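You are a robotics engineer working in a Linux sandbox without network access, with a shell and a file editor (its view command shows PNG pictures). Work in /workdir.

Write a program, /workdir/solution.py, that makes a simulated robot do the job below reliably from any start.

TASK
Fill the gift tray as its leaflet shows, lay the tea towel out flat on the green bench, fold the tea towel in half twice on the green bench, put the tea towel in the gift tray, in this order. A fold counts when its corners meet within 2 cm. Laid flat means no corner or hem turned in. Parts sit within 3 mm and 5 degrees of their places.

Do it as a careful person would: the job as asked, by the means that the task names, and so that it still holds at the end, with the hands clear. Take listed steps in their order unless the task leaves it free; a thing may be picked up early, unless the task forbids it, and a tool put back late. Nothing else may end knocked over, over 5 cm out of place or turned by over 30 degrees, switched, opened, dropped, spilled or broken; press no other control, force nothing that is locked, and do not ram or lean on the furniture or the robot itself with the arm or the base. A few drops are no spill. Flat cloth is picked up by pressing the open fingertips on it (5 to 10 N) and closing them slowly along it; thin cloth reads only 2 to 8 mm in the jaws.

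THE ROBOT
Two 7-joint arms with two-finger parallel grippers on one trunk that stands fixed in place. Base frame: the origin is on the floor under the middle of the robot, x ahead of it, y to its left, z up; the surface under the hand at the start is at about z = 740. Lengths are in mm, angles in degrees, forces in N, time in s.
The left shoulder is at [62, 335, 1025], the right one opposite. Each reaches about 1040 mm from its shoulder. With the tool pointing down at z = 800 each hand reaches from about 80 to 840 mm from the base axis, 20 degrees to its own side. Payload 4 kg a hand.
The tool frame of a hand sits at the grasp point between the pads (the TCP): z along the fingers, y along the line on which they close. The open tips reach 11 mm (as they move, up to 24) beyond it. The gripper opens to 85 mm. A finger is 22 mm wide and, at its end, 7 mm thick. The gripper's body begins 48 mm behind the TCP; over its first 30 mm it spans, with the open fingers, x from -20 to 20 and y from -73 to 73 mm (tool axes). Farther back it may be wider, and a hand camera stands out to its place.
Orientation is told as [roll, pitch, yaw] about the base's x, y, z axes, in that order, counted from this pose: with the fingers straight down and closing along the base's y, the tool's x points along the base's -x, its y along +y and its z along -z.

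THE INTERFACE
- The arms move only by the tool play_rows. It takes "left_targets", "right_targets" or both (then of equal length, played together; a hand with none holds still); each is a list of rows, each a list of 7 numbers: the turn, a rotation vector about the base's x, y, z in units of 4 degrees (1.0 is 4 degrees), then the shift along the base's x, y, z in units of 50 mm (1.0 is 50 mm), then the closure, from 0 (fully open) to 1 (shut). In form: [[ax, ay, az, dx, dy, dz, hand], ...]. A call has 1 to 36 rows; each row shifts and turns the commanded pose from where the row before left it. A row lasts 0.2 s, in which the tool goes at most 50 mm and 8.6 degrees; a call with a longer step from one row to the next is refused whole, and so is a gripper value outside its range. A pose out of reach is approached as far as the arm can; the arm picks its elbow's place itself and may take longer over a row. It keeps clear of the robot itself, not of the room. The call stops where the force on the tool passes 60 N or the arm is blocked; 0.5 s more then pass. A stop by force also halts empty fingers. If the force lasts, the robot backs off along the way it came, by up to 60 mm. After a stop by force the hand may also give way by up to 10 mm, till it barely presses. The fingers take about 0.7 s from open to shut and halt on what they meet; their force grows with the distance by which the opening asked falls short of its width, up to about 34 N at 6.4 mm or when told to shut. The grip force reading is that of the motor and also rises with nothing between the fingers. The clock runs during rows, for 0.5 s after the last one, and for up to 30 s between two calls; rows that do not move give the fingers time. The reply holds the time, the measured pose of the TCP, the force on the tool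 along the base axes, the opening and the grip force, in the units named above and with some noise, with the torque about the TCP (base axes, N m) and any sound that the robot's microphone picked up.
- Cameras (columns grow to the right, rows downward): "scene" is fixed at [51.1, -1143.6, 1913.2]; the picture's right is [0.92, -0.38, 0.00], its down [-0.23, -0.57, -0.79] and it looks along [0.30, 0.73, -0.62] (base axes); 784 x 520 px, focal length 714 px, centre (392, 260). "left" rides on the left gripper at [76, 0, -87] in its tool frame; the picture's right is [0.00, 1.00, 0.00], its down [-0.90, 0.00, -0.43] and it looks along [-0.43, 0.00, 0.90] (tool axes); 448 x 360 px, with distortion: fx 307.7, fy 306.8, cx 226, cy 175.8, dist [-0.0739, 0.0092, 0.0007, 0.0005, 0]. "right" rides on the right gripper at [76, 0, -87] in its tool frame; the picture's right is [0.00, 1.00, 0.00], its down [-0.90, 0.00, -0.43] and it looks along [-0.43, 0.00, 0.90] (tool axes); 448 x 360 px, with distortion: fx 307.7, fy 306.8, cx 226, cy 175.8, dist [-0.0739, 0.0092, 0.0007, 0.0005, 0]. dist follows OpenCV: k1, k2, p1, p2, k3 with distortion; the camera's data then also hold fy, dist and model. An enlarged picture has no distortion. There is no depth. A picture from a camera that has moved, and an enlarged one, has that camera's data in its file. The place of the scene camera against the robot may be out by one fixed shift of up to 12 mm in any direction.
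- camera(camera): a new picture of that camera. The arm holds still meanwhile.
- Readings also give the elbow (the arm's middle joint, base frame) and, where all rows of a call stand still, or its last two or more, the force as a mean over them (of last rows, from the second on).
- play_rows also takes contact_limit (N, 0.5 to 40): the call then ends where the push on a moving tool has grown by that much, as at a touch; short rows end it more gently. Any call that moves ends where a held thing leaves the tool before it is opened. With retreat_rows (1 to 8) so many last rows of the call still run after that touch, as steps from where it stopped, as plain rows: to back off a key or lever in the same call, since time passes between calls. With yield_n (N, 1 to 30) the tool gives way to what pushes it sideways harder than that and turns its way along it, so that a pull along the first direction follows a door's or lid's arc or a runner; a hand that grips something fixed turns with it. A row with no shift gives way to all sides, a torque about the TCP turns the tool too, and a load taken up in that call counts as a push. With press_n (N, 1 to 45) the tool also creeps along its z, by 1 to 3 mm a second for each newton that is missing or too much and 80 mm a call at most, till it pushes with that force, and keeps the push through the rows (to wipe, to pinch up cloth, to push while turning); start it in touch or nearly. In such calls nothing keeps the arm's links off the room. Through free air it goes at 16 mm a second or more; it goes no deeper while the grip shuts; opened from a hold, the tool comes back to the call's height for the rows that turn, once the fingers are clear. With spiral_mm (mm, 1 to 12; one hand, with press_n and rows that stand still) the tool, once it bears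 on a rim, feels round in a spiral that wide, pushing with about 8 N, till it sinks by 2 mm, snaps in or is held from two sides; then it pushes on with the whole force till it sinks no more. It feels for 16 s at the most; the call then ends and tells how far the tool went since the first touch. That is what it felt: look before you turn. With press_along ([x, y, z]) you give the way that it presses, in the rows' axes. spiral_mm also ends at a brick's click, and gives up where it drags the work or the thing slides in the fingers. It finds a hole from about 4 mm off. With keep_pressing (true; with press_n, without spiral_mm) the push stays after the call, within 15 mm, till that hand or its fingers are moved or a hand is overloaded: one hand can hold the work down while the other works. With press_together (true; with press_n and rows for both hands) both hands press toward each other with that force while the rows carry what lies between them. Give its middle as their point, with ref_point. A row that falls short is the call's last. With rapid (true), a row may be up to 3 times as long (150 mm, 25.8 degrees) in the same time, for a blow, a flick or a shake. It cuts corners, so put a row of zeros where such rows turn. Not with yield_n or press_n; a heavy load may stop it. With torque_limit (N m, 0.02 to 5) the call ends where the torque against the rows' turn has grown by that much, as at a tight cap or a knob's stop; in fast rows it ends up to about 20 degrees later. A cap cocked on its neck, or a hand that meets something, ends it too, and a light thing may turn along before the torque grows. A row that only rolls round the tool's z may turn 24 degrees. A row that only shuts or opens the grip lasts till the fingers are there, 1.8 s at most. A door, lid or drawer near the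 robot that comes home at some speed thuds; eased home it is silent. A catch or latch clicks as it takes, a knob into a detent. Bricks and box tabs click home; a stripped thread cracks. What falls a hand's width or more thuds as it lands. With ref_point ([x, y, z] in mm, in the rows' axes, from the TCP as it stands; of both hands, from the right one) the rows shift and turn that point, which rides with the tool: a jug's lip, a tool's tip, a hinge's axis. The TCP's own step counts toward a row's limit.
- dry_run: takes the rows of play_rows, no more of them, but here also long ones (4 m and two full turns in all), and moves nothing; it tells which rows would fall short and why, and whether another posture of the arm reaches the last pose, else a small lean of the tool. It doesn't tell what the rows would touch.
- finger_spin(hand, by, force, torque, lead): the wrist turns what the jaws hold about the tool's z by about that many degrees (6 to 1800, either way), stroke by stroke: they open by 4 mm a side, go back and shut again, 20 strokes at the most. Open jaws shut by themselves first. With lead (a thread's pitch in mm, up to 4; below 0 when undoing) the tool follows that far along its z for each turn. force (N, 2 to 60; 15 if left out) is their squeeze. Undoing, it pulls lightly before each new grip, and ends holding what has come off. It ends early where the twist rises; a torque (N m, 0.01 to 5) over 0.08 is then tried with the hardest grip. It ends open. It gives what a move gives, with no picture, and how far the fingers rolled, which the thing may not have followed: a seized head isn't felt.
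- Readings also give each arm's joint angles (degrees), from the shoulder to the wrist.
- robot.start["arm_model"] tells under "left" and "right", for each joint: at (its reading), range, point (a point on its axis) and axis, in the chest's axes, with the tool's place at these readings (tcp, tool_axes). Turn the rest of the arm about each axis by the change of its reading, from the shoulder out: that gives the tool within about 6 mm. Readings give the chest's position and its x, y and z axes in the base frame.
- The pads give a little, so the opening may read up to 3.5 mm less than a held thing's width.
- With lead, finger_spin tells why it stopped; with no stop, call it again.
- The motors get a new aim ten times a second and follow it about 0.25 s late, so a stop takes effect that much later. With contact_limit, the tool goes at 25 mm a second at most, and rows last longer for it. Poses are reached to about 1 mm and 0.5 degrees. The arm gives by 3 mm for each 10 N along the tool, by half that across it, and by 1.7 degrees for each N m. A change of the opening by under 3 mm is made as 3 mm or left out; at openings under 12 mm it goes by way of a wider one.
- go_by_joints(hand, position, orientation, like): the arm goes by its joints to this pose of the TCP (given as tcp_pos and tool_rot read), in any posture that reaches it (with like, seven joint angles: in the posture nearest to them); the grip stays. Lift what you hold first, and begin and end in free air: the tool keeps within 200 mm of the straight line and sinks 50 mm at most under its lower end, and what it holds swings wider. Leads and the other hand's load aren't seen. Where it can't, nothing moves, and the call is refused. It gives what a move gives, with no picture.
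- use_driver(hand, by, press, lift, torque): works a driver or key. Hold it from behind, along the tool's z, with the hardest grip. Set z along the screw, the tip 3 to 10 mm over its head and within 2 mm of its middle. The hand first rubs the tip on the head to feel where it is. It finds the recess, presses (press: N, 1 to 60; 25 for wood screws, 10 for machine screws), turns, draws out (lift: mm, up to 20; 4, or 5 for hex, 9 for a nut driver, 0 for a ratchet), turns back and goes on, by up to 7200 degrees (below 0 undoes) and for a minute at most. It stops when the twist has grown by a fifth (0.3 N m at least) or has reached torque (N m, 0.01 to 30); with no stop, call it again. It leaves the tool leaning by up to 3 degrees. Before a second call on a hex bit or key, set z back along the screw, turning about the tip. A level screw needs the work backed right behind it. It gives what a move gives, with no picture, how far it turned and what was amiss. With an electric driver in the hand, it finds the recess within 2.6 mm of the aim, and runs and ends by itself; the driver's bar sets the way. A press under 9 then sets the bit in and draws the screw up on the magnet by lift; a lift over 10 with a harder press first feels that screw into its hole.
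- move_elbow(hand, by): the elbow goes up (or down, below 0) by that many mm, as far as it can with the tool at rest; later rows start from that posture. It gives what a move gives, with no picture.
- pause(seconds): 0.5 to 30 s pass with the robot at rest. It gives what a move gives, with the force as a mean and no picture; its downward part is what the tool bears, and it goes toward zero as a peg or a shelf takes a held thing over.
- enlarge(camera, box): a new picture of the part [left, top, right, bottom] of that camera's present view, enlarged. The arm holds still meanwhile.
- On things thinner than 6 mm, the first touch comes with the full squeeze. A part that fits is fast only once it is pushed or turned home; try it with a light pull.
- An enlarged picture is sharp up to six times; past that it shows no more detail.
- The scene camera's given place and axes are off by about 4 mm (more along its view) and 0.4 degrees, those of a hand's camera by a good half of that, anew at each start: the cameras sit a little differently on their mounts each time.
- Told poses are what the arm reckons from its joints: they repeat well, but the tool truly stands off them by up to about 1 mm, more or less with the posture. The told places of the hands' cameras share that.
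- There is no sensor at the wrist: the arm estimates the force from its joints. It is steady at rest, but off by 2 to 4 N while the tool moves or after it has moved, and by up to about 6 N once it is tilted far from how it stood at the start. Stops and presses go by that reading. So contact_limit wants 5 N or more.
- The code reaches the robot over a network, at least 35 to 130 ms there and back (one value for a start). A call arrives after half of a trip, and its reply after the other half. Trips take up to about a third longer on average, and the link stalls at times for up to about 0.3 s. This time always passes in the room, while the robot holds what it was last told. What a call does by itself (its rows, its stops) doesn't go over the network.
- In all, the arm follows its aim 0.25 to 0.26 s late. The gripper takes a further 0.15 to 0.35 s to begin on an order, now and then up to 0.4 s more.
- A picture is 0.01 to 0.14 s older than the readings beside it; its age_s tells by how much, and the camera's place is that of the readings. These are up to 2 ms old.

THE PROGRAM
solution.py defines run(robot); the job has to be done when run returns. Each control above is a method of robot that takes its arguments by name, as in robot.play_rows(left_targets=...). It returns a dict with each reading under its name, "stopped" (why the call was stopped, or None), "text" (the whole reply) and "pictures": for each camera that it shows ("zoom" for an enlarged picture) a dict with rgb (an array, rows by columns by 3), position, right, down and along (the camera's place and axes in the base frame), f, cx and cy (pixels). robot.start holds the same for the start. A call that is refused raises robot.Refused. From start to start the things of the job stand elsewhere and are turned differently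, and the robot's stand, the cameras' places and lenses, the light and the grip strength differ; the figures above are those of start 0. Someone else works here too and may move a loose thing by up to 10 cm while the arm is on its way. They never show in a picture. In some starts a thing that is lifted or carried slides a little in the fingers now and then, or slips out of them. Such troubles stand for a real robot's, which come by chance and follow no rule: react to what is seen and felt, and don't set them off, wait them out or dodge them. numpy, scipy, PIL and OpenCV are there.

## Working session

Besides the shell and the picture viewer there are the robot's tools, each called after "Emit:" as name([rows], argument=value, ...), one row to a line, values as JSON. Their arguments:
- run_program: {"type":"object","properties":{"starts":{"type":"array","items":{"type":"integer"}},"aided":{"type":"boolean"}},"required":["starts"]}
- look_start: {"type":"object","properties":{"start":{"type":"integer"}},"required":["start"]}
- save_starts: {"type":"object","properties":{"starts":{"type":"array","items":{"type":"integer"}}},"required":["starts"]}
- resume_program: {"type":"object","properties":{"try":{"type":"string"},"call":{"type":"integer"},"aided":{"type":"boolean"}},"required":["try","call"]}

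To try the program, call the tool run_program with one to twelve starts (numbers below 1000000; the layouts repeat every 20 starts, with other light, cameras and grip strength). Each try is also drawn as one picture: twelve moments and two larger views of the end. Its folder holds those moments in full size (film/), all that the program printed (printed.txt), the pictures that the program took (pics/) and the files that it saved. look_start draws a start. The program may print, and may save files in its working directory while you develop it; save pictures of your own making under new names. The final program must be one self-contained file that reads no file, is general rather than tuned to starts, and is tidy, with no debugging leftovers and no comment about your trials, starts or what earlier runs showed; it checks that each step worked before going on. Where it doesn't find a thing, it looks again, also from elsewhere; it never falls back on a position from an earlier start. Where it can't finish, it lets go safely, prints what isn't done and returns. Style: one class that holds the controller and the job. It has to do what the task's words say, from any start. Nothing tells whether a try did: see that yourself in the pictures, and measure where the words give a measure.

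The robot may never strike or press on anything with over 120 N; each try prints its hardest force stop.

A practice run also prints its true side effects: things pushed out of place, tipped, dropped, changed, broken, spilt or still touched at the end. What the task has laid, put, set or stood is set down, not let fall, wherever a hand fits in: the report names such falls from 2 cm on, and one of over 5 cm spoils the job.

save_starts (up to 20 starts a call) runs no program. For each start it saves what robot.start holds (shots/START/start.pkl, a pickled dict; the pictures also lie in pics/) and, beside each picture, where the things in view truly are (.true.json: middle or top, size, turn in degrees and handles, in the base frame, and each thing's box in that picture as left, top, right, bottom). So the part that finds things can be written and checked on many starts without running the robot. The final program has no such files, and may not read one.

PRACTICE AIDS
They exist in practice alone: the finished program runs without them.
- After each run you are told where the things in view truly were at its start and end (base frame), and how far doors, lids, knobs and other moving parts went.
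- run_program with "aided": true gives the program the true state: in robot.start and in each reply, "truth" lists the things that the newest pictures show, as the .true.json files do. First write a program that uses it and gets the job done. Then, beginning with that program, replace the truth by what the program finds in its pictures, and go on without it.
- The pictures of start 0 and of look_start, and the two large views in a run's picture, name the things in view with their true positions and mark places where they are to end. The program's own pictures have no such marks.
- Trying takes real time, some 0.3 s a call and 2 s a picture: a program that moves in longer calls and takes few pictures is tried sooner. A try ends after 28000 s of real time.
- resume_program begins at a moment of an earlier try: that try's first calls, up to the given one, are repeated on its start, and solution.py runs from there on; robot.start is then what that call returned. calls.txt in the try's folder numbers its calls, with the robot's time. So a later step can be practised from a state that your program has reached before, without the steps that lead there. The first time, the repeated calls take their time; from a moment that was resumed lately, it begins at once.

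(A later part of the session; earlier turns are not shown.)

```bash
cd /workdir; sed -n 1,420p dev/70_cloth.py
```

```text
    # ------------------------------------------------------------------ handling cloth

    def tip_grip(self, shape, tip, inset=INSET, width=64.0):
        """A grip across a tip of the outline; by default with a finger on the bench on either side of it."""
        outward = self.unit(tip - self.grid[shape.mask & (np.linalg.norm(self.grid - tip, axis=-1) < 45.0)].mean(axis=0))
        return Grip(tip, outward, inset, self.leftward(outward), width)

    def hem_grips(self, first, second, inward, inset=INSET, depth=30.0, roll=2.5):
        """Grips at the left and the right end of a hem, which gather it into a pleat between the fingers."""
        along = self.unit(first - second)
        return {hand: Grip(end, side * along, inset, inward, depth + 10.0, depth, roll) for (hand, side), end in zip(SIDE.items(), (first, second))}

    @staticmethod
    def grip_point(grip, spare=None):
        """Where the hand comes down for a grip; with the length that slips from a hem grip, the point that is held."""
        depth = grip.depth and grip.depth - (grip.width / 2 if spare is None else spare)
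        return grip.corner - grip.inset * grip.outward + depth * grip.across

    def room_at(self, hand, tip, attitude, opening):
        """The room around a hand with its fingertips at this point; none if it is out of reach."""
        position, attitude = self.pose(tip, attitude, opening)
        return self.clearance(self.obstacles(tip, towel=False), position, attitude, opening) * self.reaches(hand, position, attitude)

    def grip_attitude(self, hand, grip, turn=0.0):
        """The attitude for a grip that leaves room for the hand and for a later turn, or None."""
        tip, options = self.at(self.grip_point(grip), BENCH + 6.0), [(-np.inf, None)]
        for side, tilt in itertools.product((1.0, -1.0), (0.0, 12.0, -12.0, 24.0, -24.0)):
            yaw = self.heading(grip.across) - 90.0 * side
            attitude = np.array([yaw, tilt, grip.roll * side])
            room = self.room_at(hand, tip, attitude, grip.width)
            if room > 1.0 and tip[0] > self.front + 10.0 and abs(self.free_yaw(hand, tip, yaw) + turn) < 160.0:
                options.append((min(room, 8.0) - 0.3 * abs(tilt) - 3.0 * grip.camera * self.direction(yaw) @ grip.outward, attitude))
        return max(options, key=lambda option: option[0])[1]

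    def pinch(self, grips, turn=0.0, reach=35.0):
        """Looks at each place from close by, presses the open fingertips down there and shuts them slowly."""
        attitudes = {hand: self.grip_attitude(hand, grip, turn) for hand, grip in grips.items()}
        if any(attitude is None for attitude in attitudes.values()):
            raise Failed("the towel lies out of reach")

        def poses(height):
            return {hand: self.pose(self.at(self.grip_point(grip), height), attitudes[hand], grip.width) for hand, grip in grips.items()}

        self.closure.update(dict.fromkeys(grips, 0.0))
        self.move({hand: (self.at(pose[0], max(self.position(hand)[2] - 150.0, 900.0)), pose[1]) for hand, pose in poses(850.0).items()})
        if "left" in grips:
            self.raise_elbow(-30.0)
        self.move(poses(850.0), still=2)
        grips = {hand: self.find_corner(hand, grip, reach) for hand, grip in grips.items()}
        if min(self.room_at(hand, self.at(self.grip_point(grip), BENCH + 6.0), attitudes[hand], grip.width) for hand, grip in grips.items()) <= 0.0:
            raise Failed("there is no room for the fingers")
        self.closure.update({hand: 1.0 - grip.width / FULL_OPENING for hand, grip in grips.items()})
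        self.move(poses(BENCH + 35.0), step=25.0, still=1)
        self.move(poses(BENCH + 5.0), step=12.0)
        for _ in range(4):
            if self.gather(grips):
                break
        self.debug_held('pinched', grips)  #DBG
        self.check_hold(grips)

    def gather(self, grips):
        """Shuts the fingers while they press on the bench. False if a fold that gave way cut this short."""
        self.play({hand: [] for hand in grips}, still=4, **PRESS)
        rows = {}
        for hand, grip in grips.items():
            start = min(self.opening(hand), grip.width)
            widths = np.r_[np.linspace(start, min(start, 8.0), 8)[1:], np.zeros(3)]
            creeps = -np.diff(widths, prepend=start) * (0.4 if grip.depth > 40 else 0.25 if grip.depth else 0.0)
            rows[hand] = [[0.0, 0.0, 0.0, *(creep * grip.across / 50.0), 0.0, 1.0 - width / FULL_OPENING] for creep, width in zip(creeps, widths)]
            self.closure[hand] = 1.0
        if self.play_rows(rows, **PRESS)["stopped"]:
            return False
        for _ in range(3):
            loose = [hand for hand in grips if self.state[hand + "_gripper_force"] < 9.0 and self.opening(hand) > 3.5]
            if loose:
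                before = [(self.opening(h), self.state[h + "_gripper_force"]) for h in loose]  #DBG
                self.play_rows({hand: [[0.0] * 6 + [1.0 - (self.opening(hand) + 4.0) / FULL_OPENING]] + [[0.0] * 6 + [1.0]] * 4 for hand in loose})
                self.note('R again', before, [(self.opening(h), self.state[h + "_gripper_force"]) for h in loose])  #DBG
        return True

    def holds_cloth(self, hand):
        return self.closure[hand] == 1.0 and 0.5 < self.opening(hand) < 25.0 and self.state[hand + "_gripper_force"] > 1.5

    def check_hold(self, hands):
        if not all(self.holds_cloth(hand) for hand in hands):
            raise Failed("the towel is not in the fingers")

    def carry(self, goals, **options):
        """Moves the fingertips of hands that hold cloth to (point, attitude) goals."""
        poses = {hand: self.pose(np.asarray(tip, float), self.attitude(hand) if attitude is None else attitude) for hand, (tip, attitude) in goals.items()}
        for _ in range(4):
            stopped = self.move(poses, **options)["stopped"]
            self.check_hold(goals)
            if not stopped:
                return
        raise Failed("the arm is held up")

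    def bar(self):
        """The line between the fingertips of the two hands: its middle, the way that it faces and its length."""
        line = (self.tip("left") - self.tip("right"))[:2]
        return (self.tip("left") + self.tip("right"))[:2] / 2, self.heading(line) - 90.0, np.linalg.norm(line)

    def sweep(self, middle, height, facing=None, span=None, lean=0.0, step=20.0, **options):
        """Moves the two hands as if they held the ends of a bar; they lean the way that it faces."""
        for _ in range(4):
            here, faces, length = self.bar()
            turn = 0.0 if facing is None else self.wrap(facing - faces)
            starts = {hand: np.array([*here, self.tip(hand)[2], 0.0, length, *self.upright(hand)[1]]) for hand in HANDS}
            goal = np.array([*middle, height, turn, span or length, *(lean * self.direction(faces + turn))])
            change = np.max([np.abs(goal - start) for start in starts.values()], axis=0)
            count = int(np.ceil(max((np.linalg.norm(change[:3]) + change[4] / 2) / step, (change[3] + np.linalg.norm(change[5:])) / 5.0, 1.0)))
            paths = {hand: [self.pose(row[:3] + self.at(side * row[4] / 2 * self.direction(faces + row[3] + 90.0), 0.0),
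                                      self.leaning(self.upright(hand)[0] + row[3], row[5:]))
                            for row in np.linspace(starts[hand], goal, count + 1)[1:]] for hand, side in SIDE.items()}
            stopped = self.play(paths, **options)["stopped"]
            self.check_hold(HANDS)
            if not stopped or "contact_limit" in options:
                return
        raise Failed("the arms are held up")

    def hang_over_edge(self, span, drop, y):
        """Lifts the towel, pulls the held points apart and lets its end down in front of the bench."""
        middle, _, length = self.bar()
        self.sweep(middle + 0.25 * (self.spot - middle), 900.0, span=min(length, span) - 6.0, step=25.0)
        self.sweep((390.0, y), BENCH + drop + 40.0, 0.0, step=28.0)
        self.sweep((390.0, y), BENCH + drop + 40.0, 0.0, span, step=5.0, contact_limit=6)
        self.debug_held(f'stretched {self.bar()[2]:.0f}', [])  #DBG
        self.sweep((self.front - 40.0, y), BENCH + drop + 30.0, 0.0, lean=25.0, step=25.0, still=2)
        self.sweep((self.front - 40.0, y), BENCH + drop - 40.0, 0.0, lean=25.0)

    def lay_out(self, span, drop, near, y, lean):
        """Draws the hanging towel up over the bench's edge and lays it down, so that it begins at x = near."""
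        self.hang_over_edge(span, drop, y)
        self.sweep((self.front + 0.4 * drop, y), BENCH + 0.45 * drop, lean=20.0)
        self.sweep((near + drop - 35.0, y), BENCH + 28.0, lean=lean)
        self.sweep((near + drop, y), BENCH + 8.0, lean=lean, step=12.0, still=1)

    def let_go(self, hands, way, width, steps):
        """Opens and draws the fingers off; a step is (how far onward, how far up, the share of the lean that is left)."""
        self.closure.update(dict.fromkeys(hands, 1.0 - width / FULL_OPENING))
        self.play({hand: [self.pose(self.tip(hand) + self.at(on * way, up), self.leaning(self.upright(hand)[0], share * self.upright(hand)[1]))
                          for on, up, share in steps] for hand in hands})

    def stroke_off(self, hands, way, onward=45.0):
        """Lets go of a hem and strokes it over, so that it falls onward."""
        self.let_go(hands, way, 14.0, [(0, 1, 1.0), (0, 2, 1.0), (0, 3, 1.0), (0, 4, 1.0)])
        self.let_go(hands, way, 20.0, [(part * onward, up, share) for part, up, share in (
            (0.15, 3, 0.95), (0.3, 7, 0.85), (0.55, 13, 0.75), (0.8, 23, 0.65), (1.0, 40, 0.5), (1.0, 65, 0.35))])

    def lift_off(self, hands):
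        """Lets go of corners where they lie."""
        self.let_go(hands, AHEAD, 38.0, [(0, up, 1.0) for up in (0, 1, 2, 3, 12, 30, 65)])

    def spread_fingers(self, ways, reach, **options):
        """Opens each hand with its hind finger at rest, so that the other one goes this far its way."""
        widths = np.linspace(min(self.opening(hand) for hand in ways), reach, 9)
        rises = np.diff(self.tip_length(widths), prepend=self.tip_length(widths[0]))
        closures = 1.0 - np.r_[widths[1:], reach] / FULL_OPENING
        self.closure.update(dict.fromkeys(ways, closures[-1]))
        self.play_rows({hand: [[0.0, 0.0, 0.0, *(more / 100.0 * way), rise / 50.0, closure]
                               for more, rise, closure in zip(np.diff(widths, prepend=widths[0]), rises, closures)] for hand, way in ways.items()}, **options)

    def lift(self, hands, by):
        goals = {hand: (self.position(hand) + by * UP, None) for hand in hands}
        if self.move(goals, step=25.0)["stopped"]:
            self.move(goals)

    def iron(self, strokes, floor, reach=70.0):
        """Pins the cloth with one finger and strokes it flat with the other; a stroke is the point where it ends and its way."""
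        starts = {hand: (end - (reach + 4.0) * way, self.heading(way) + 90.0) for hand, (end, way) in strokes.items()}
        starts = {hand: (point, min(yaw, yaw + 180.0, key=lambda to: abs(self.yaw_change(hand, self.at(point, floor), to))))
                  for hand, (point, yaw) in starts.items()}
        self.closure.update(dict.fromkeys(strokes, 1.0))
        for height, step in ((55.0, 45.0), (5.0, 17.0)):
            self.move({hand: self.pose(self.at(point, floor + height), (yaw, 0.0, 0.0)) for hand, (point, yaw) in starts.items()}, step=step)
        self.play({hand: [] for hand in strokes}, still=3, **PRESS)
        self.spread_fingers({hand: way for hand, (_, way) in strokes.items()}, reach, **PRESS)
        self.lift(strokes, 60.0)
        self.debug_held('ironed', strokes)  #DBG

    def set_down(self, hands, point):
        """Draws held cloth down to a point of the bench and lets go."""
        by = self.at(point, BENCH + 25.0) - np.mean([self.tip(hand) for hand in hands], axis=0)
        self.move({hand: (self.position(hand) + by, None) for hand in hands}, step=30.0)
        self.lift_off(hands)

    def free_hands(self):
        """Sets cloth that is still held down on the free part of the bench and lifts the hands."""
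        hands = [hand for hand in HANDS if self.holds_cloth(hand)]
        middle = np.mean([self.tip(hand) for hand in hands or HANDS], axis=0)
        if hands and middle[2] > BENCH + 45.0:
            if len(hands) == 1:
                self.park(self.other(hands[0]))
            by = self.at(self.spot - (50.0, 0.0) - middle[:2], 0.0)
            self.move({hand: (self.position(hand) + by, None) for hand in hands}, step=30.0)
            self.set_down(hands, self.spot + (110.0, 0.0))
        elif hands:
            self.lift_off(hands)
        self.rise(900.0)

    def park(self, hand):
        """Takes a hand out of the other's way."""
        self.go(hand, self.at(self.position(hand), max(self.position(hand)[2], 900.0)))
        self.go(hand, (420.0, 290.0, 1100.0) if hand == "left" else (380.0, -620.0, 1100.0), (-90.0 * SIDE[hand], 0.0, 0.0))

    # ------------------------------------------------------------------ the towel's steps

    def pack_towel(self):
        """Looks at the towel and does the step that its shape calls for, till it lies folded in the tray."""
        self.plan_bench()
        folds, refolds = -1, 0
        for _ in range(45):
            try:
                shape = self.view_towel()
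                reached, roughly = (self.count_folds(shape, folds, slack) for slack in (0.0, 18.0))
                if roughly > -1 and (self.last_step() in ("hem", "fold") or self.steps[-2:] == ["fold", "press"] and reached < roughly):
                    self.note('R STATE', self.n, round(self.state['t']), 'folds', 's%d' % roughly, self.steps[-3:])  #DBG
                    (self.smooth_towel, self.press_first, self.press_second)[roughly](shape)
                    continue
                refolds = refolds + 1 if reached == folds else 0
                folds = reached if refolds < 4 else -1
                self.done[1:] = JOBS[1:1 + (folds > -1) + (folds > 1)]
                self.note('R STATE', self.n, round(self.state['t']), 'folds', folds, self.steps[-3:])  #DBG
                if (self.fold_first, self.fold_second, self.put_in_tray, self.spread_out)[folds](shape):
                    return
            except (Failed, self.robot.Refused) as trouble:
                print("trying again:", trouble)
                self.note('R TROUBLE', self.n, trouble)  #DBG
                self.steps.append("trouble")
                self.free_hands()
        raise Failed("the towel could not be managed")

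    def count_folds(self, shape, before, slack):
        """The folds that the towel shows: one more than before, as many, or -1 if it has to be spread out."""
        return next((count for count in (before + 1, before) if 0 <= count <= 2 and self.is_folded(shape, count, slack)), -1)

    def last_step(self):
        return next((step for step in reversed(self.steps) if step != "trouble"), None)

    def spread_out(self, shape):
        """One step toward a flat towel: lays it out by a long hem if one shows, else by two opposite corners."""
        troubles = self.steps[-6:].count("trouble")
        done = [step for step in self.steps if step != "trouble"]
        patience = 12 if shape.mask.sum() * CELL ** 2 > 0.75 * LENGTH * WIDTH else 3
        hems = self.find_hems(shape) if "diagonal" in done[-patience:] and troubles < 3 else []
        grips = [self.hem_grips(*hem) for hem in hems]
        grips = [pair for pair in grips if all(self.grip_attitude(hand, grip) is not None for hand, grip in pair.items())]
        if grips:
            self.note('R way', 0, 'near' if grips[0]['left'].across[0] > 0 else 'far')  #DBG
            self.steps.append("hem")
            self.pinch(grips[troubles // 2 % len(grips)], reach=65.0)
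            self.lay_out(LENGTH - 2 * INSET, WIDTH - INSET, self.spot[0] - WIDTH / 2, self.spot[1], 26.0)
            self.stroke_off(HANDS, AHEAD)
        else:
            layered = self.last_step() in ("fold", "press", "tray") or self.last_step() == "diagonal" and troubles != 2
            self.steps.append("diagonal")
            self.take_diagonal(shape, layered)
            self.lay_out(np.hypot(LENGTH, WIDTH) - 2 * INSET - 15.0, WIDTH - 65.0, self.spot[0] - WIDTH / 2 + 10.0, np.mean(self.zone), 0.0)
            self.lift_off(HANDS)

    def take_diagonal(self, shape, layered):
        """Passes the towel from hand to hand by its trailing corner till the two hold opposite corners.

        A towel that lies in layers is first taken by its top layer alone, so that it falls open.
        """
        tips = shape.corners[[0, 3, 1, 2]] if layered else self.best_tips(shape, self.grid[shape.mask].mean(axis=0))
        grips = [(hand, self.tip_grip(shape, tip, *((46.0, 44.0) if layered else ()))) for tip in tips for hand in HANDS[::-1]]
        usable = [(hand, grip) for hand, grip in grips if self.grip_attitude(hand, grip) is not None]
        if not usable:
            raise Failed("the towel lies out of reach")
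        hand, grip = usable[self.steps[-6:].count("trouble") % len(usable)]
        self.park(self.other(hand))
        for enough in (DIAGONAL_TRAIL, DIAGONAL_TRAIL, DIAGONAL_TRAIL, 240.0, 240.0):
            self.pinch({hand: grip}, reach=55.0)
            self.carry({hand: (self.at(self.tip(hand), 900.0), None)}, step=35.0)
            holder, hand, grip = hand, self.other(hand), self.trail(hand)
            self.note('R tail at', round(np.linalg.norm(grip.corner - self.tip(holder)[:2])))  #DBG
            if np.linalg.norm(grip.corner - self.tip(holder)[:2]) > enough:
                self.pinch({hand: grip}, reach=55.0)
                self.carry({hand: (self.tip(hand) + (0.0, 25.0 * SIDE[holder], 130.0), None)}, step=30.0)
                return
            self.set_down([holder], self.tip(holder)[:2] + (100.0, -60.0 * SIDE[holder]))
            self.park(holder)
        raise Failed("no two opposite corners were found")

    def trail(self, hand):
        """Lets the towel hang from one hand and drags its lowest corner along the bench. Gives the grip for that corner."""
        side, other = SIDE[hand], self.other(hand)
        start, end = (self.zone[0] + 85.0, self.zone[1] - 25.0) if hand == "left" else (self.zone[1] - 85.0, self.zone[0] + 15.0)
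        start, end = np.array([self.spot[0] - 20.0, start]), np.array([self.spot[0] - 10.0, end])
        reach, yaw = SHOULDER[hand][:2] - start, -90.0 * side
        lean = np.clip(0.15 * (np.linalg.norm(reach) - 480.0), 12.0, 50.0)
        self.carry({hand: (self.at(self.spot, 1200.0), self.leaning(yaw, 25.0 * self.unit(reach)))}, step=40.0)
        self.carry({hand: (self.at(start, 1255.0), self.leaning(yaw, lean * self.unit(reach)))}, step=30.0, still=3)
        self.carry({hand: (self.at(end, 1000.0), (yaw, 0.0, 0.0))}, step=26.0)
        self.closure[other] = 0.0
        self.go(other, (450.0, end[1] - 400.0 * side, 1080.0), (-yaw, 8.0, 0.0), still=2)
        shape = self.shape_of([self.picture(other)])
        tips = [tip for tip in self.best_tips(shape, end) if (end[1] - tip[1]) * side > 60.0] if shape else []
        grips = [grip for grip in (self.tip_grip(shape, tip) for tip in tips) if self.grip_attitude(other, grip) is not None]
        if not grips:
            raise Failed("the towel's end does not lie on the bench")
        return grips[0]

    def smooth_towel(self, shape):
        """Strokes the two corners flat by which the towel was laid out."""
        self.steps.append("smooth")
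        _, b, c, _ = self.squared(shape)
        self.iron({hand: (corner - 6.0 * way, way) for hand, corner, way in (
            ("left", b, self.unit(shape.ahead + 1.5 * shape.left)), ("right", c, self.unit(shape.ahead - 1.5 * shape.left)))}, BENCH + LAYER)

    def fold_first(self, shape):
        """Hangs the towel from its left hem, lays the lower half out away from the robot and the upper half back on it."""
        self.steps.append("fold")
        a, b, _, _ = self.squared(shape)
        self.pinch(self.side_grips(b, a, -1.0, 1), 115.0 - self.heading(b - a))
        span, half = self.bar()[2], LENGTH / 2 - 15.0
        near, y = max(self.spot[0] - 75.0, self.front + 110.0), min(self.zone[1] - WIDTH / 2 - 65.0, -30.0)
        self.hang_over_edge(span, LENGTH / 2 + half, y)
        self.sweep((self.front + 0.25 * LENGTH, y), BENCH + half + 0.15 * LENGTH, lean=12.0)
        self.sweep((near + 0.6 * LENGTH, y), BENCH + half + 12.0)
        self.sweep((near + LENGTH / 2 - 0.15 * half, y), BENCH + 0.9 * half)
        self.sweep((near + LENGTH / 2 - 0.5 * half, y), BENCH + 0.6 * half, still=2)
        self.meet((np.array([near, y + WIDTH / 2]), np.array([near, y - WIDTH / 2])), -1.0, 1, 0.0)
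        self.spread_fingers(dict.fromkeys(HANDS, -self.direction(self.bar()[1])), 42.0)
        self.lift(HANDS, 60.0)
        self.debug_held('free', HANDS)  #DBG

    def press_first(self, shape):
        """Presses the first fold flat and smooths both layers along the right and the left side."""
        self.steps.append("press")
        a, b, c, d = self.squared(shape)
        for crease, corner, inward in ((c, d, shape.left), (b, a, -shape.left)):
            self.press_fold(crease + 20.0 * inward, corner + 20.0 * inward, self.heading(shape.ahead), STROKES[1])

    def press_second(self, shape):
        """Presses the second fold flat and smooths all layers along the far and the near side."""
        self.steps.append("press")
        a, b, c, d = self.squared(shape)
        for crease, corner, inward in ((c, b, -shape.ahead), (d, a, shape.ahead)):
            self.press_fold(crease + 25.0 * inward, corner + 25.0 * inward, self.heading(shape.ahead), STROKES[2])

    def press_fold(self, crease, corner, facing, stroke):
        """Pins a fold with the right hand while the left one strokes the layers from there to a corner.

        Each layer is then taut from the fold on, which brings their ends together.
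        """
        way = self.unit(corner - crease)
        pin = crease + stroke.inset * way
        attitudes = {"left": self.leaning(facing - 90.0, 20.0 * way), "right": self.leaning(facing + 90.0, -stroke.pin_lean * way)}
        self.closure = dict.fromkeys(HANDS, 1.0)
        for apart, height, step in ((stroke.gap + 45.0, 60.0, 45.0), (stroke.gap, 35.0, 30.0), (stroke.gap, 5.0, 15.0)):
            self.move({hand: self.pose(self.at(point, BENCH + stroke.thickness + height), attitudes[hand])
                       for hand, point in (("left", pin + apart * way), ("right", pin))}, step=step)
        self.play({"right": []}, still=5, **PIN)
        self.debug_held('pinned', ['right'])  #DBG
        self.play({"left": []}, still=4, **LIGHT_PRESS)
        end = self.pose(self.at(corner + 4.0 * way, self.tip("left")[2]), self.leaning(facing - 90.0, stroke.end_lean * way))
        self.go("left", *end, step=10.0, **LIGHT_PRESS)
        self.lift(HANDS, 60.0)
        self.debug_held('lifted', ['left'])  #DBG

    def fold_second(self, shape):
        """Takes both layers of the right side, with the left hand at the hems, and turns them over on to the left side."""
        self.steps.append("fold")
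        a, b, c, d = self.squared(shape)
        self.pinch(self.side_grips(d, c, -1.0, 2))
        start = self.bar()[0]
        way = a + b - 2 * start
        way *= 0.5 - 24.0 / np.linalg.norm(way / 2)
        for part, height, lean in ((0.08, 0.2, 0.0), (0.25, 0.38, 5.0), (0.5, 0.46, 13.0), (0.68, 0.4, 13.0)):
            self.sweep(start + part * way, BENCH + 8.0 + height * np.linalg.norm(way), lean=lean, step=14.0)
        self.settle(*HANDS)
        self.meet((a, b), 1.0, 2, 26.0)
        way = self.direction(self.bar()[1])
        self.let_go(HANDS, way, 16.0, [(0, 1, 1.0), (0, 2, 1.0), (0, 2, 1.0), (0, 2, 1.0)])
        self.let_go(HANDS, way, 22.0, [(6, 4, 0.9), (13, 9, 0.8), (20, 16, 0.65), (27, 26, 0.5), (30, 45, 0.3), (20, 60, 0.1)])
        self.debug_held('free', HANDS)  #DBG

    def side_grips(self, first, second, side, layers):
        """Grips for the ends of a side, with the cloth to the left (1) or the right (-1) of the way from the second to the first.

        They take in more cloth for more layers, and after a fold at which the towel was missed.
        """
        inward = side * self.leftward(self.unit(first - second))
        missed = ("fold", "trouble") in zip(self.steps[-8:], self.steps[-8:][1:])
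        return self.hem_grips(first, second, inward, 14.0 + 4.0 * layers, 16.0 + 17.0 * layers + 6.0 * missed, 1.0 + layers)

    def meet(self, corners, side, layers, lean):
        """Brings the held side down on the side that lies on the bench, whose corners are sought anew on the way."""
        span, floor = self.bar()[2], BENCH + 4 * layers * LAYER - 1.0
        spare, aside = OVERLAY[layers]
        for reach, inside, height in ((70.0, 25.0, 35.0), (30.0, 0.0, 0.0)):
            corners = [self.find_corner(hand, mate._replace(depth=16.0), reach).corner for hand, mate in self.side_grips(*corners, side, layers).items()]
            mates = self.side_grips(*corners, side, layers)
            left, right = (self.grip_point(mate, spare - inside / layers) + aside * mates["left"].outward for mate in mates.values())
            self.note('R meet', np.round(corners).tolist(), (left - self.tip('left')[:2]).round(), (right - self.tip('right')[:2]).round())  #DBG
            self.sweep((left + right) / 2, floor + height, self.heading(left - right) - 90.0, min(np.linalg.norm(left - right), span), lean, 11.0, still=2)
        self.debug_held(f'down mates {corners[0].round()} {corners[1].round()}', HANDS)  #DBG

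    def put_in_tray(self, shape):
        """Takes the packet by all four layers of its near side, and lays it down in the free room like a card."""
        self.steps.append("tray")
        a, _, _, d = corners = self.squared(shape)
        inward = -self.leftward(self.unit(a - d))
        grip = Grip(a, self.unit(a - d), 45.0, inward, 82.0, 72.0, 4.0, -1.0)
        self.park("right")
        self.pinch({"left": grip})
        start, yaw, length = self.tip("left")[:2], self.upright("left")[0], LENGTH / 2 - grip.depth + 2.0

        def swing(foot, way, floor, stops):
            for angle, lean in stops:
                out, up = (length - 4.0) * self.direction(angle)
                self.carry({"left": (self.at(foot - out * way, floor + up), self.leaning(yaw, lean * way))}, step=18.0)

        def unhand(foot, way, floor, width):
            self.carry({"left": (self.at(foot - length * way, floor + 8.0), self.leaning(yaw, 0.0 * way))}, step=12.0, still=1)
            self.play({"left": []}, still=3, **PRESS)
            self.debug_held('down', ['left'])  #DBG
```

```bash
cd /workdir; sed -n 420,500p dev/70_cloth.py; cat dev/60_towel.py
```

```text
            self.debug_held('down', ['left'])  #DBG
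            self.spread_fingers({"left": -way}, width, **PRESS)
            self.lift(["left"], 60.0)
            self.debug_held('free', ['left'])  #DBG

        foot = start + length * inward
        for on, up in ((5.0, 35.0), (25.0, 48.0)):
            self.carry({"left": (self.at(start + on * inward, BENCH + up), (yaw, 0.0, 0.0))}, step=15.0)
        if self.cloth_at("left", start + 30.0 * grip.outward - 15.0 * inward):
            unhand(foot, inward, BENCH, FULL_OPENING)
            raise Failed("a layer of the towel stayed behind")
        swing(foot, inward, BENCH + 4.0, ((50.0, 10.0),))
        self.carry({"left": (self.at(foot - 30.0 * inward, BENCH + length + 115.0), self.leaning(yaw, 15.0 * inward))}, step=22.0, still=2)
        self.debug_held('packet', ['left'])  #DBG
        self.raise_elbow()
        along = self.direction(self.tray[2] + 90.0)
        along *= np.sign(along[0])
        aside = (self.grip_point(grip) - corners.mean(axis=0)) @ grip.outward
        far_side = self.tray_point(COMPARTMENT[0]) + (LENGTH / 4 - 22.0) * along
        foot = far_side + (aside - 7.0) * self.leftward(along)
        yaw += self.heading(along) - self.heading(inward)
        self.carry({"left": (self.at(foot - 15.0 * along, BENCH + length + 115.0), self.leaning(yaw, 10.0 * along))}, step=25.0)
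        self.raise_elbow()
        self.carry({"left": (self.at(foot - 15.0 * along, BENCH + length + 25.0), None)}, step=20.0, still=3)
        swing(foot, along, BENCH + TRAY_FLOOR + 3.0, ((76.0, 10.0), (58.0, 10.0), (35.0, 8.0), (15.0, 4.0)))
        unhand(foot, along, BENCH + TRAY_FLOOR, 46.0)
        self.draw_taut(far_side - 25.0 * along + 15.0 * self.leftward(along), 38.0 * along, yaw)
        return self.lies_in_tray()

    def draw_taut(self, point, by, yaw):
        """Drags the packet in the tray by its far side, which pulls the pleat of the grip out of its layers."""
        self.closure["left"] = 1.0
        for height, step in ((70.0, 35.0), (4 * LAYER + 5.0, 16.0)):
            self.go("left", *self.pose(self.at(point, BENCH + TRAY_FLOOR + height), (yaw, 0.0, 0.0)), step=step)
        self.play({"left": []}, still=4, **PRESS)
        self.shift("left", self.at(by, 0.0), step=6.0, still=1, **PRESS)
        self.lift(["left"], 70.0)
        self.debug_held('drawn', ['left'])  #DBG

    def cloth_at(self, hand, point):
        """Whether a hand's camera sees cloth on the bench around a point."""
        self.settle(hand)
        picture = self.picture(hand)
        tints, seen = self.from_above([picture], BENCH + 3.0, point + np.stack(np.mgrid[-14:15, -14:15], -1))
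        self.debug_corner(picture, point, None); self.note('R behind', self.is_red(tints).sum(), seen.sum(), self.true_line())  #DBG
        return self.is_red(tints).sum() > 70

    def lies_in_tray(self):
        """Whether the packet lies in the tray's free room and is as large as it should be."""
        middle = self.tray_point(COMPARTMENT[0])
        self.closure["left"] = 0.0
        self.go("left", self.at(middle + (0.0, -10.0), 1000.0), (90.0, 0.0, 0.0), still=2)
        shape = self.shape_of([self.picture("left")], BENCH + 10.0)
        if shape is None:
            return False
        inside = (np.abs(self.in_tray_frame(self.grid[shape.mask]) - COMPARTMENT[0]) < np.array(COMPARTMENT[1]) / 2 + 12.0).all(axis=1)
        area = shape.mask.sum() * CELL ** 2 / (LENGTH * WIDTH / 4)
        self.note('R in tray', round(inside.mean(), 3), round(area, 2), (self.in_tray_frame(shape.corners) - COMPARTMENT[0]).round().tolist())  #DBG
        return inside.mean() > 0.9 and 0.75 < area < 1.4

    # ------------------------------------------------------------------ the job

    def run(self):
        try:
            self.fill_tray()
            self.done.append(JOBS[0])
            self.pack_towel()
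            self.done = list(JOBS)
        except (Failed, self.robot.Refused) as trouble:
            print("stopped:", trouble)
        try:
            self.free_hands()
            self.rise(1000.0)
        except self.robot.Refused as trouble:
            print("the hands could not be cleared:", trouble)
        undone = [job for job in JOBS if job not in self.done]
        print("not done: " + "; ".join(undone) if undone else "all done")

    # ------------------------------------------------------------------ seeing the towel

    def plan_bench(self):
        """Finds the free stretch of the bench and the place on it where the towel is folded."""
        x, y = self.grid[:, 0, 0], self.grid[0, :, 1]
        free = self.largest((self.heights[(x > self.front) & (x < 580)] == BENCH).all(axis=0) & (y > -470) & (y < 240))
        self.zone = y[free].min(), y[free].max()
        if self.zone[1] - self.zone[0] < LENGTH + 50.0:
            raise Failed("there is no room for the towel on the bench")
        middle = np.clip(-135.0, self.zone[0] + LENGTH / 2 + 50.0, self.zone[1] - LENGTH / 2 - 60.0)
        self.back = x[np.argmax((self.heights[:, np.abs(y - middle) < LENGTH / 2 + 10.0] > BENCH).any(axis=1) & (x > 580) | (x > 700))]
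        self.spot = np.array([max(min(self.back - 200.0, 455.0), self.front + 25.0 + WIDTH / 2), middle])
        self.note('R zone', np.array(self.zone), self.spot, self.back)  #DBG

    def view_towel(self):
        """Looks down on the towel with both hands, and over the whole bench if it is not wholly in view."""
        self.rise(900.0)
        self.closure = dict.fromkeys(HANDS, 0.0)
        pictures = []
        for x, apart in ((450.0, 190.0), (370.0, 260.0)):
            self.move({hand: ((x, self.spot[1] + 70.0 * (self.last_step() in ("fold", "press")) + apart * side, 1120.0), (-90.0 * side, 8.0, 0.0)) for hand, side in SIDE.items()}, still=2)
            pictures += [self.picture(hand) for hand in HANDS]
            shape = self.shape_of(pictures, whole=True)
            if shape is not None:
                return shape
        shape = self.shape_of(pictures + self.survey())
        if shape is None:
            raise Failed("the tea towel was not found")
        return shape

    def shape_of(self, pictures, height=BENCH + 3.0, whole=False):
        tints, seen = self.from_above(pictures, height)
        mask = ndimage.binary_fill_holes(self.towel_mask(tints, seen))
        self.debug_shape(pictures, tints, seen, mask)  #DBG
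        if not mask.any() or whole and (ndimage.binary_dilation(mask) & ~seen).sum() > 10:
            return None
        mask = self.largest(ndimage.binary_erosion(mask, self.disc(CELL)) | self.is_red(tints) & mask)
        points = self.grid[mask & ~ndimage.binary_erosion(mask)]
        box = cv2.boxPoints(cv2.minAreaRect(points.astype(np.float32)))
        left = max((self.unit(side) for side in box - np.roll(box, 1, axis=0)), key=lambda way: way[1])
        ahead = -self.leftward(left)
        corners = np.array([self.extreme(points, way) for way in (left - ahead, left + ahead, ahead - left, -left - ahead)])
        slopes = np.stack(np.gradient(cv2.GaussianBlur(tints[..., 0], (0, 0), 0.7)), -1)
        return Shape(mask, points, slopes * ndimage.binary_erosion(mask, self.disc(6))[..., None], corners, left, ahead)

    def extreme(self, points, way):
        """Where the points reach farthest in a direction."""
        way = self.unit(way)
        reach = points @ way
        point = points[reach > reach.max() - 2.0].mean(axis=0)
        return point + (reach.max() - point @ way) * way

    def squared(self, shape):
        """The corners in which straight lines along the outline's sides meet; a curled tip does not shift them."""
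        corners = shape.corners.copy()
        for ends in ([0, 1], [1, 2], [2, 3], [3, 0]):
            first, second = shape.corners[ends]
            side = second - first
            normal = self.leftward(self.unit(side))
            along, off = (shape.points - first) @ side / (side @ side), (shape.points - first) @ normal
            keep = (np.abs(along - 0.5) < 0.4) & (np.abs(off) < 25.0)
            if keep.sum() > 10:
                corners[ends] += np.outer(np.polyval(np.polyfit(along[keep], off[keep], 1), [0.0, 1.0]), normal)
        return corners

    def stripes_along(self, shape, region, way):
        """The share of the pattern in a region that runs in this direction."""
        slopes = shape.stripes[region]
        return ((slopes @ self.leftward(way)) ** 2).sum() / ((slopes ** 2).sum() + 1e-3)

    def corner_angle(self, shape, point, radius=24.0):
        return 360.0 * shape.mask[np.linalg.norm(self.grid - point, axis=-1) < radius].mean()

    def is_folded(self, shape, folds, slack=0.0):
        """Whether the towel lies as a clean rectangle of the size that it has after so many folds.

        A turned hem makes the outline smaller, a layer that lies off the others makes it larger.
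        """
        least, most, blunt = OUTLINES[folds]
        a, b, c, d = shape.corners
        if np.abs(np.linalg.norm([[a - d, b - a], [b - c, c - d]], axis=-1) - least).max() > 70.0:
            return False
        a, b, c, d = corners = self.squared(shape)
        sides = np.linalg.norm([[a - d, b - a], [b - c, c - d]], axis=-1)
        gaps = np.linalg.norm(corners - shape.corners, axis=1)
        filled = shape.mask.sum() * CELL ** 2 / cv2.contourArea(corners.astype(np.float32))
        way = shape.ahead if folds else shape.left
        stripes = [self.stripes_along(shape, np.linalg.norm(self.grid - corner, axis=-1) < 75.0, way) for corner in corners]
        self.note('R folded?', folds, sides.ravel().round(), 'gaps', gaps.round(), round(filled, 3), np.array(stripes).round(2).tolist())  #DBG
        fits = (sides > np.array(least) - slack).all() and (sides < np.array(most) + slack).all()
        return bool(fits and gaps.max() < blunt + slack and 0.96 < filled < 1.05 and min(stripes) > 0.8 - 0.01 * slack)

    def tips_of(self, shape):
        hull = cv2.convexHull(shape.points.astype(np.float32))
        return cv2.approxPolyDP(hull, 7.0, True)[:, 0].astype(float)

    def best_tips(self, shape, point):
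        """The outline's tips, those first that are far from a point and as sharp as a corner."""
        return sorted(self.tips_of(shape), key=lambda tip: 1.5 * max(self.corner_angle(shape, tip) - 100.0, 0.0) - np.linalg.norm(tip - point))

    def find_hems(self, shape):
        """The long hems that lie uppermost, the best first: each as its left and right end and the way into the cloth."""
        tips, middle, options = self.tips_of(shape), self.grid[shape.mask].mean(axis=0), []
        for first, second in itertools.permutations(tips, 2):
            length, along = np.linalg.norm(first - second), self.unit(first - second)
            if along[1] > 0.3 and LENGTH - 90 < length < LENGTH + 20:
                inward = self.leftward(along) * np.sign(self.leftward(along) @ (middle - first))
                depth, way = (self.grid - second) @ inward, (self.grid - second) @ along
                band = (depth > 10) & (depth < 70) & (way > 30) & (way < length - 30)
                covered, striped = shape.mask[band].mean(), self.stripes_along(shape, band, along)
                clear_end = max(self.stripes_along(shape, band & part, along) for part in (way < 130, way > length - 130))
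                blunt = sum(max(self.corner_angle(shape, end) - 100.0, 0.0) for end in (first, second))
                self.note('hem?', first, second, round(length), round(covered, 2), round(striped, 2), round(clear_end, 2), round(blunt), round(depth[shape.mask].max()))  #DBG
                if covered > 0.7 and (striped > 0.7 or clear_end > 0.85 and blunt < 30.0) and depth[shape.mask].max() > 0.65 * WIDTH:
                    merit = striped - abs(length - LENGTH) / 150 - blunt / 200 + 0.25 * inward[0]
                    options.append((merit, (first, second, inward)))
        return [hem for _, hem in sorted(options, key=lambda option: -option[0])]

    def find_corner(self, hand, grip, reach):
        """The grip with its corner seen anew from close by; on a hem, in line with the edge where the fingers meet it."""
        picture = self.picture(hand)
        grid = grip.corner + np.stack(np.mgrid[-150:151, -150:151], -1)
        tints, seen = self.from_above([picture], BENCH + 3.0, grid)
        mask = self.towel_mask(tints, seen, 1.0, 200.0)
        points = grid[ndimage.binary_erosion(mask) | self.is_red(tints) & mask] - grip.corner
        close = points[np.linalg.norm(points, axis=1) < reach + 20.0]
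        shift = self.extreme(close, grip.outward) if len(close) else np.full(2, 999.0)
        if grip.depth and len(close):
            end = (close @ grip.outward)[close @ grip.across < (close @ grip.across).min() + grip.depth].max()
            depths = points[np.abs(points @ grip.outward - end + grip.inset + 4.0) < 12.0] @ grip.across
            shift = end * grip.outward + depths[depths > -reach - 20.0].min(initial=999.0) * grip.across
        self.debug_corner(picture, grip.corner, grip.corner + shift if len(close) else None)  #DBG
        if np.linalg.norm(shift) > reach:
            raise Failed("the towel was moved")
        return grip._replace(corner=grip.corner + shift)
```

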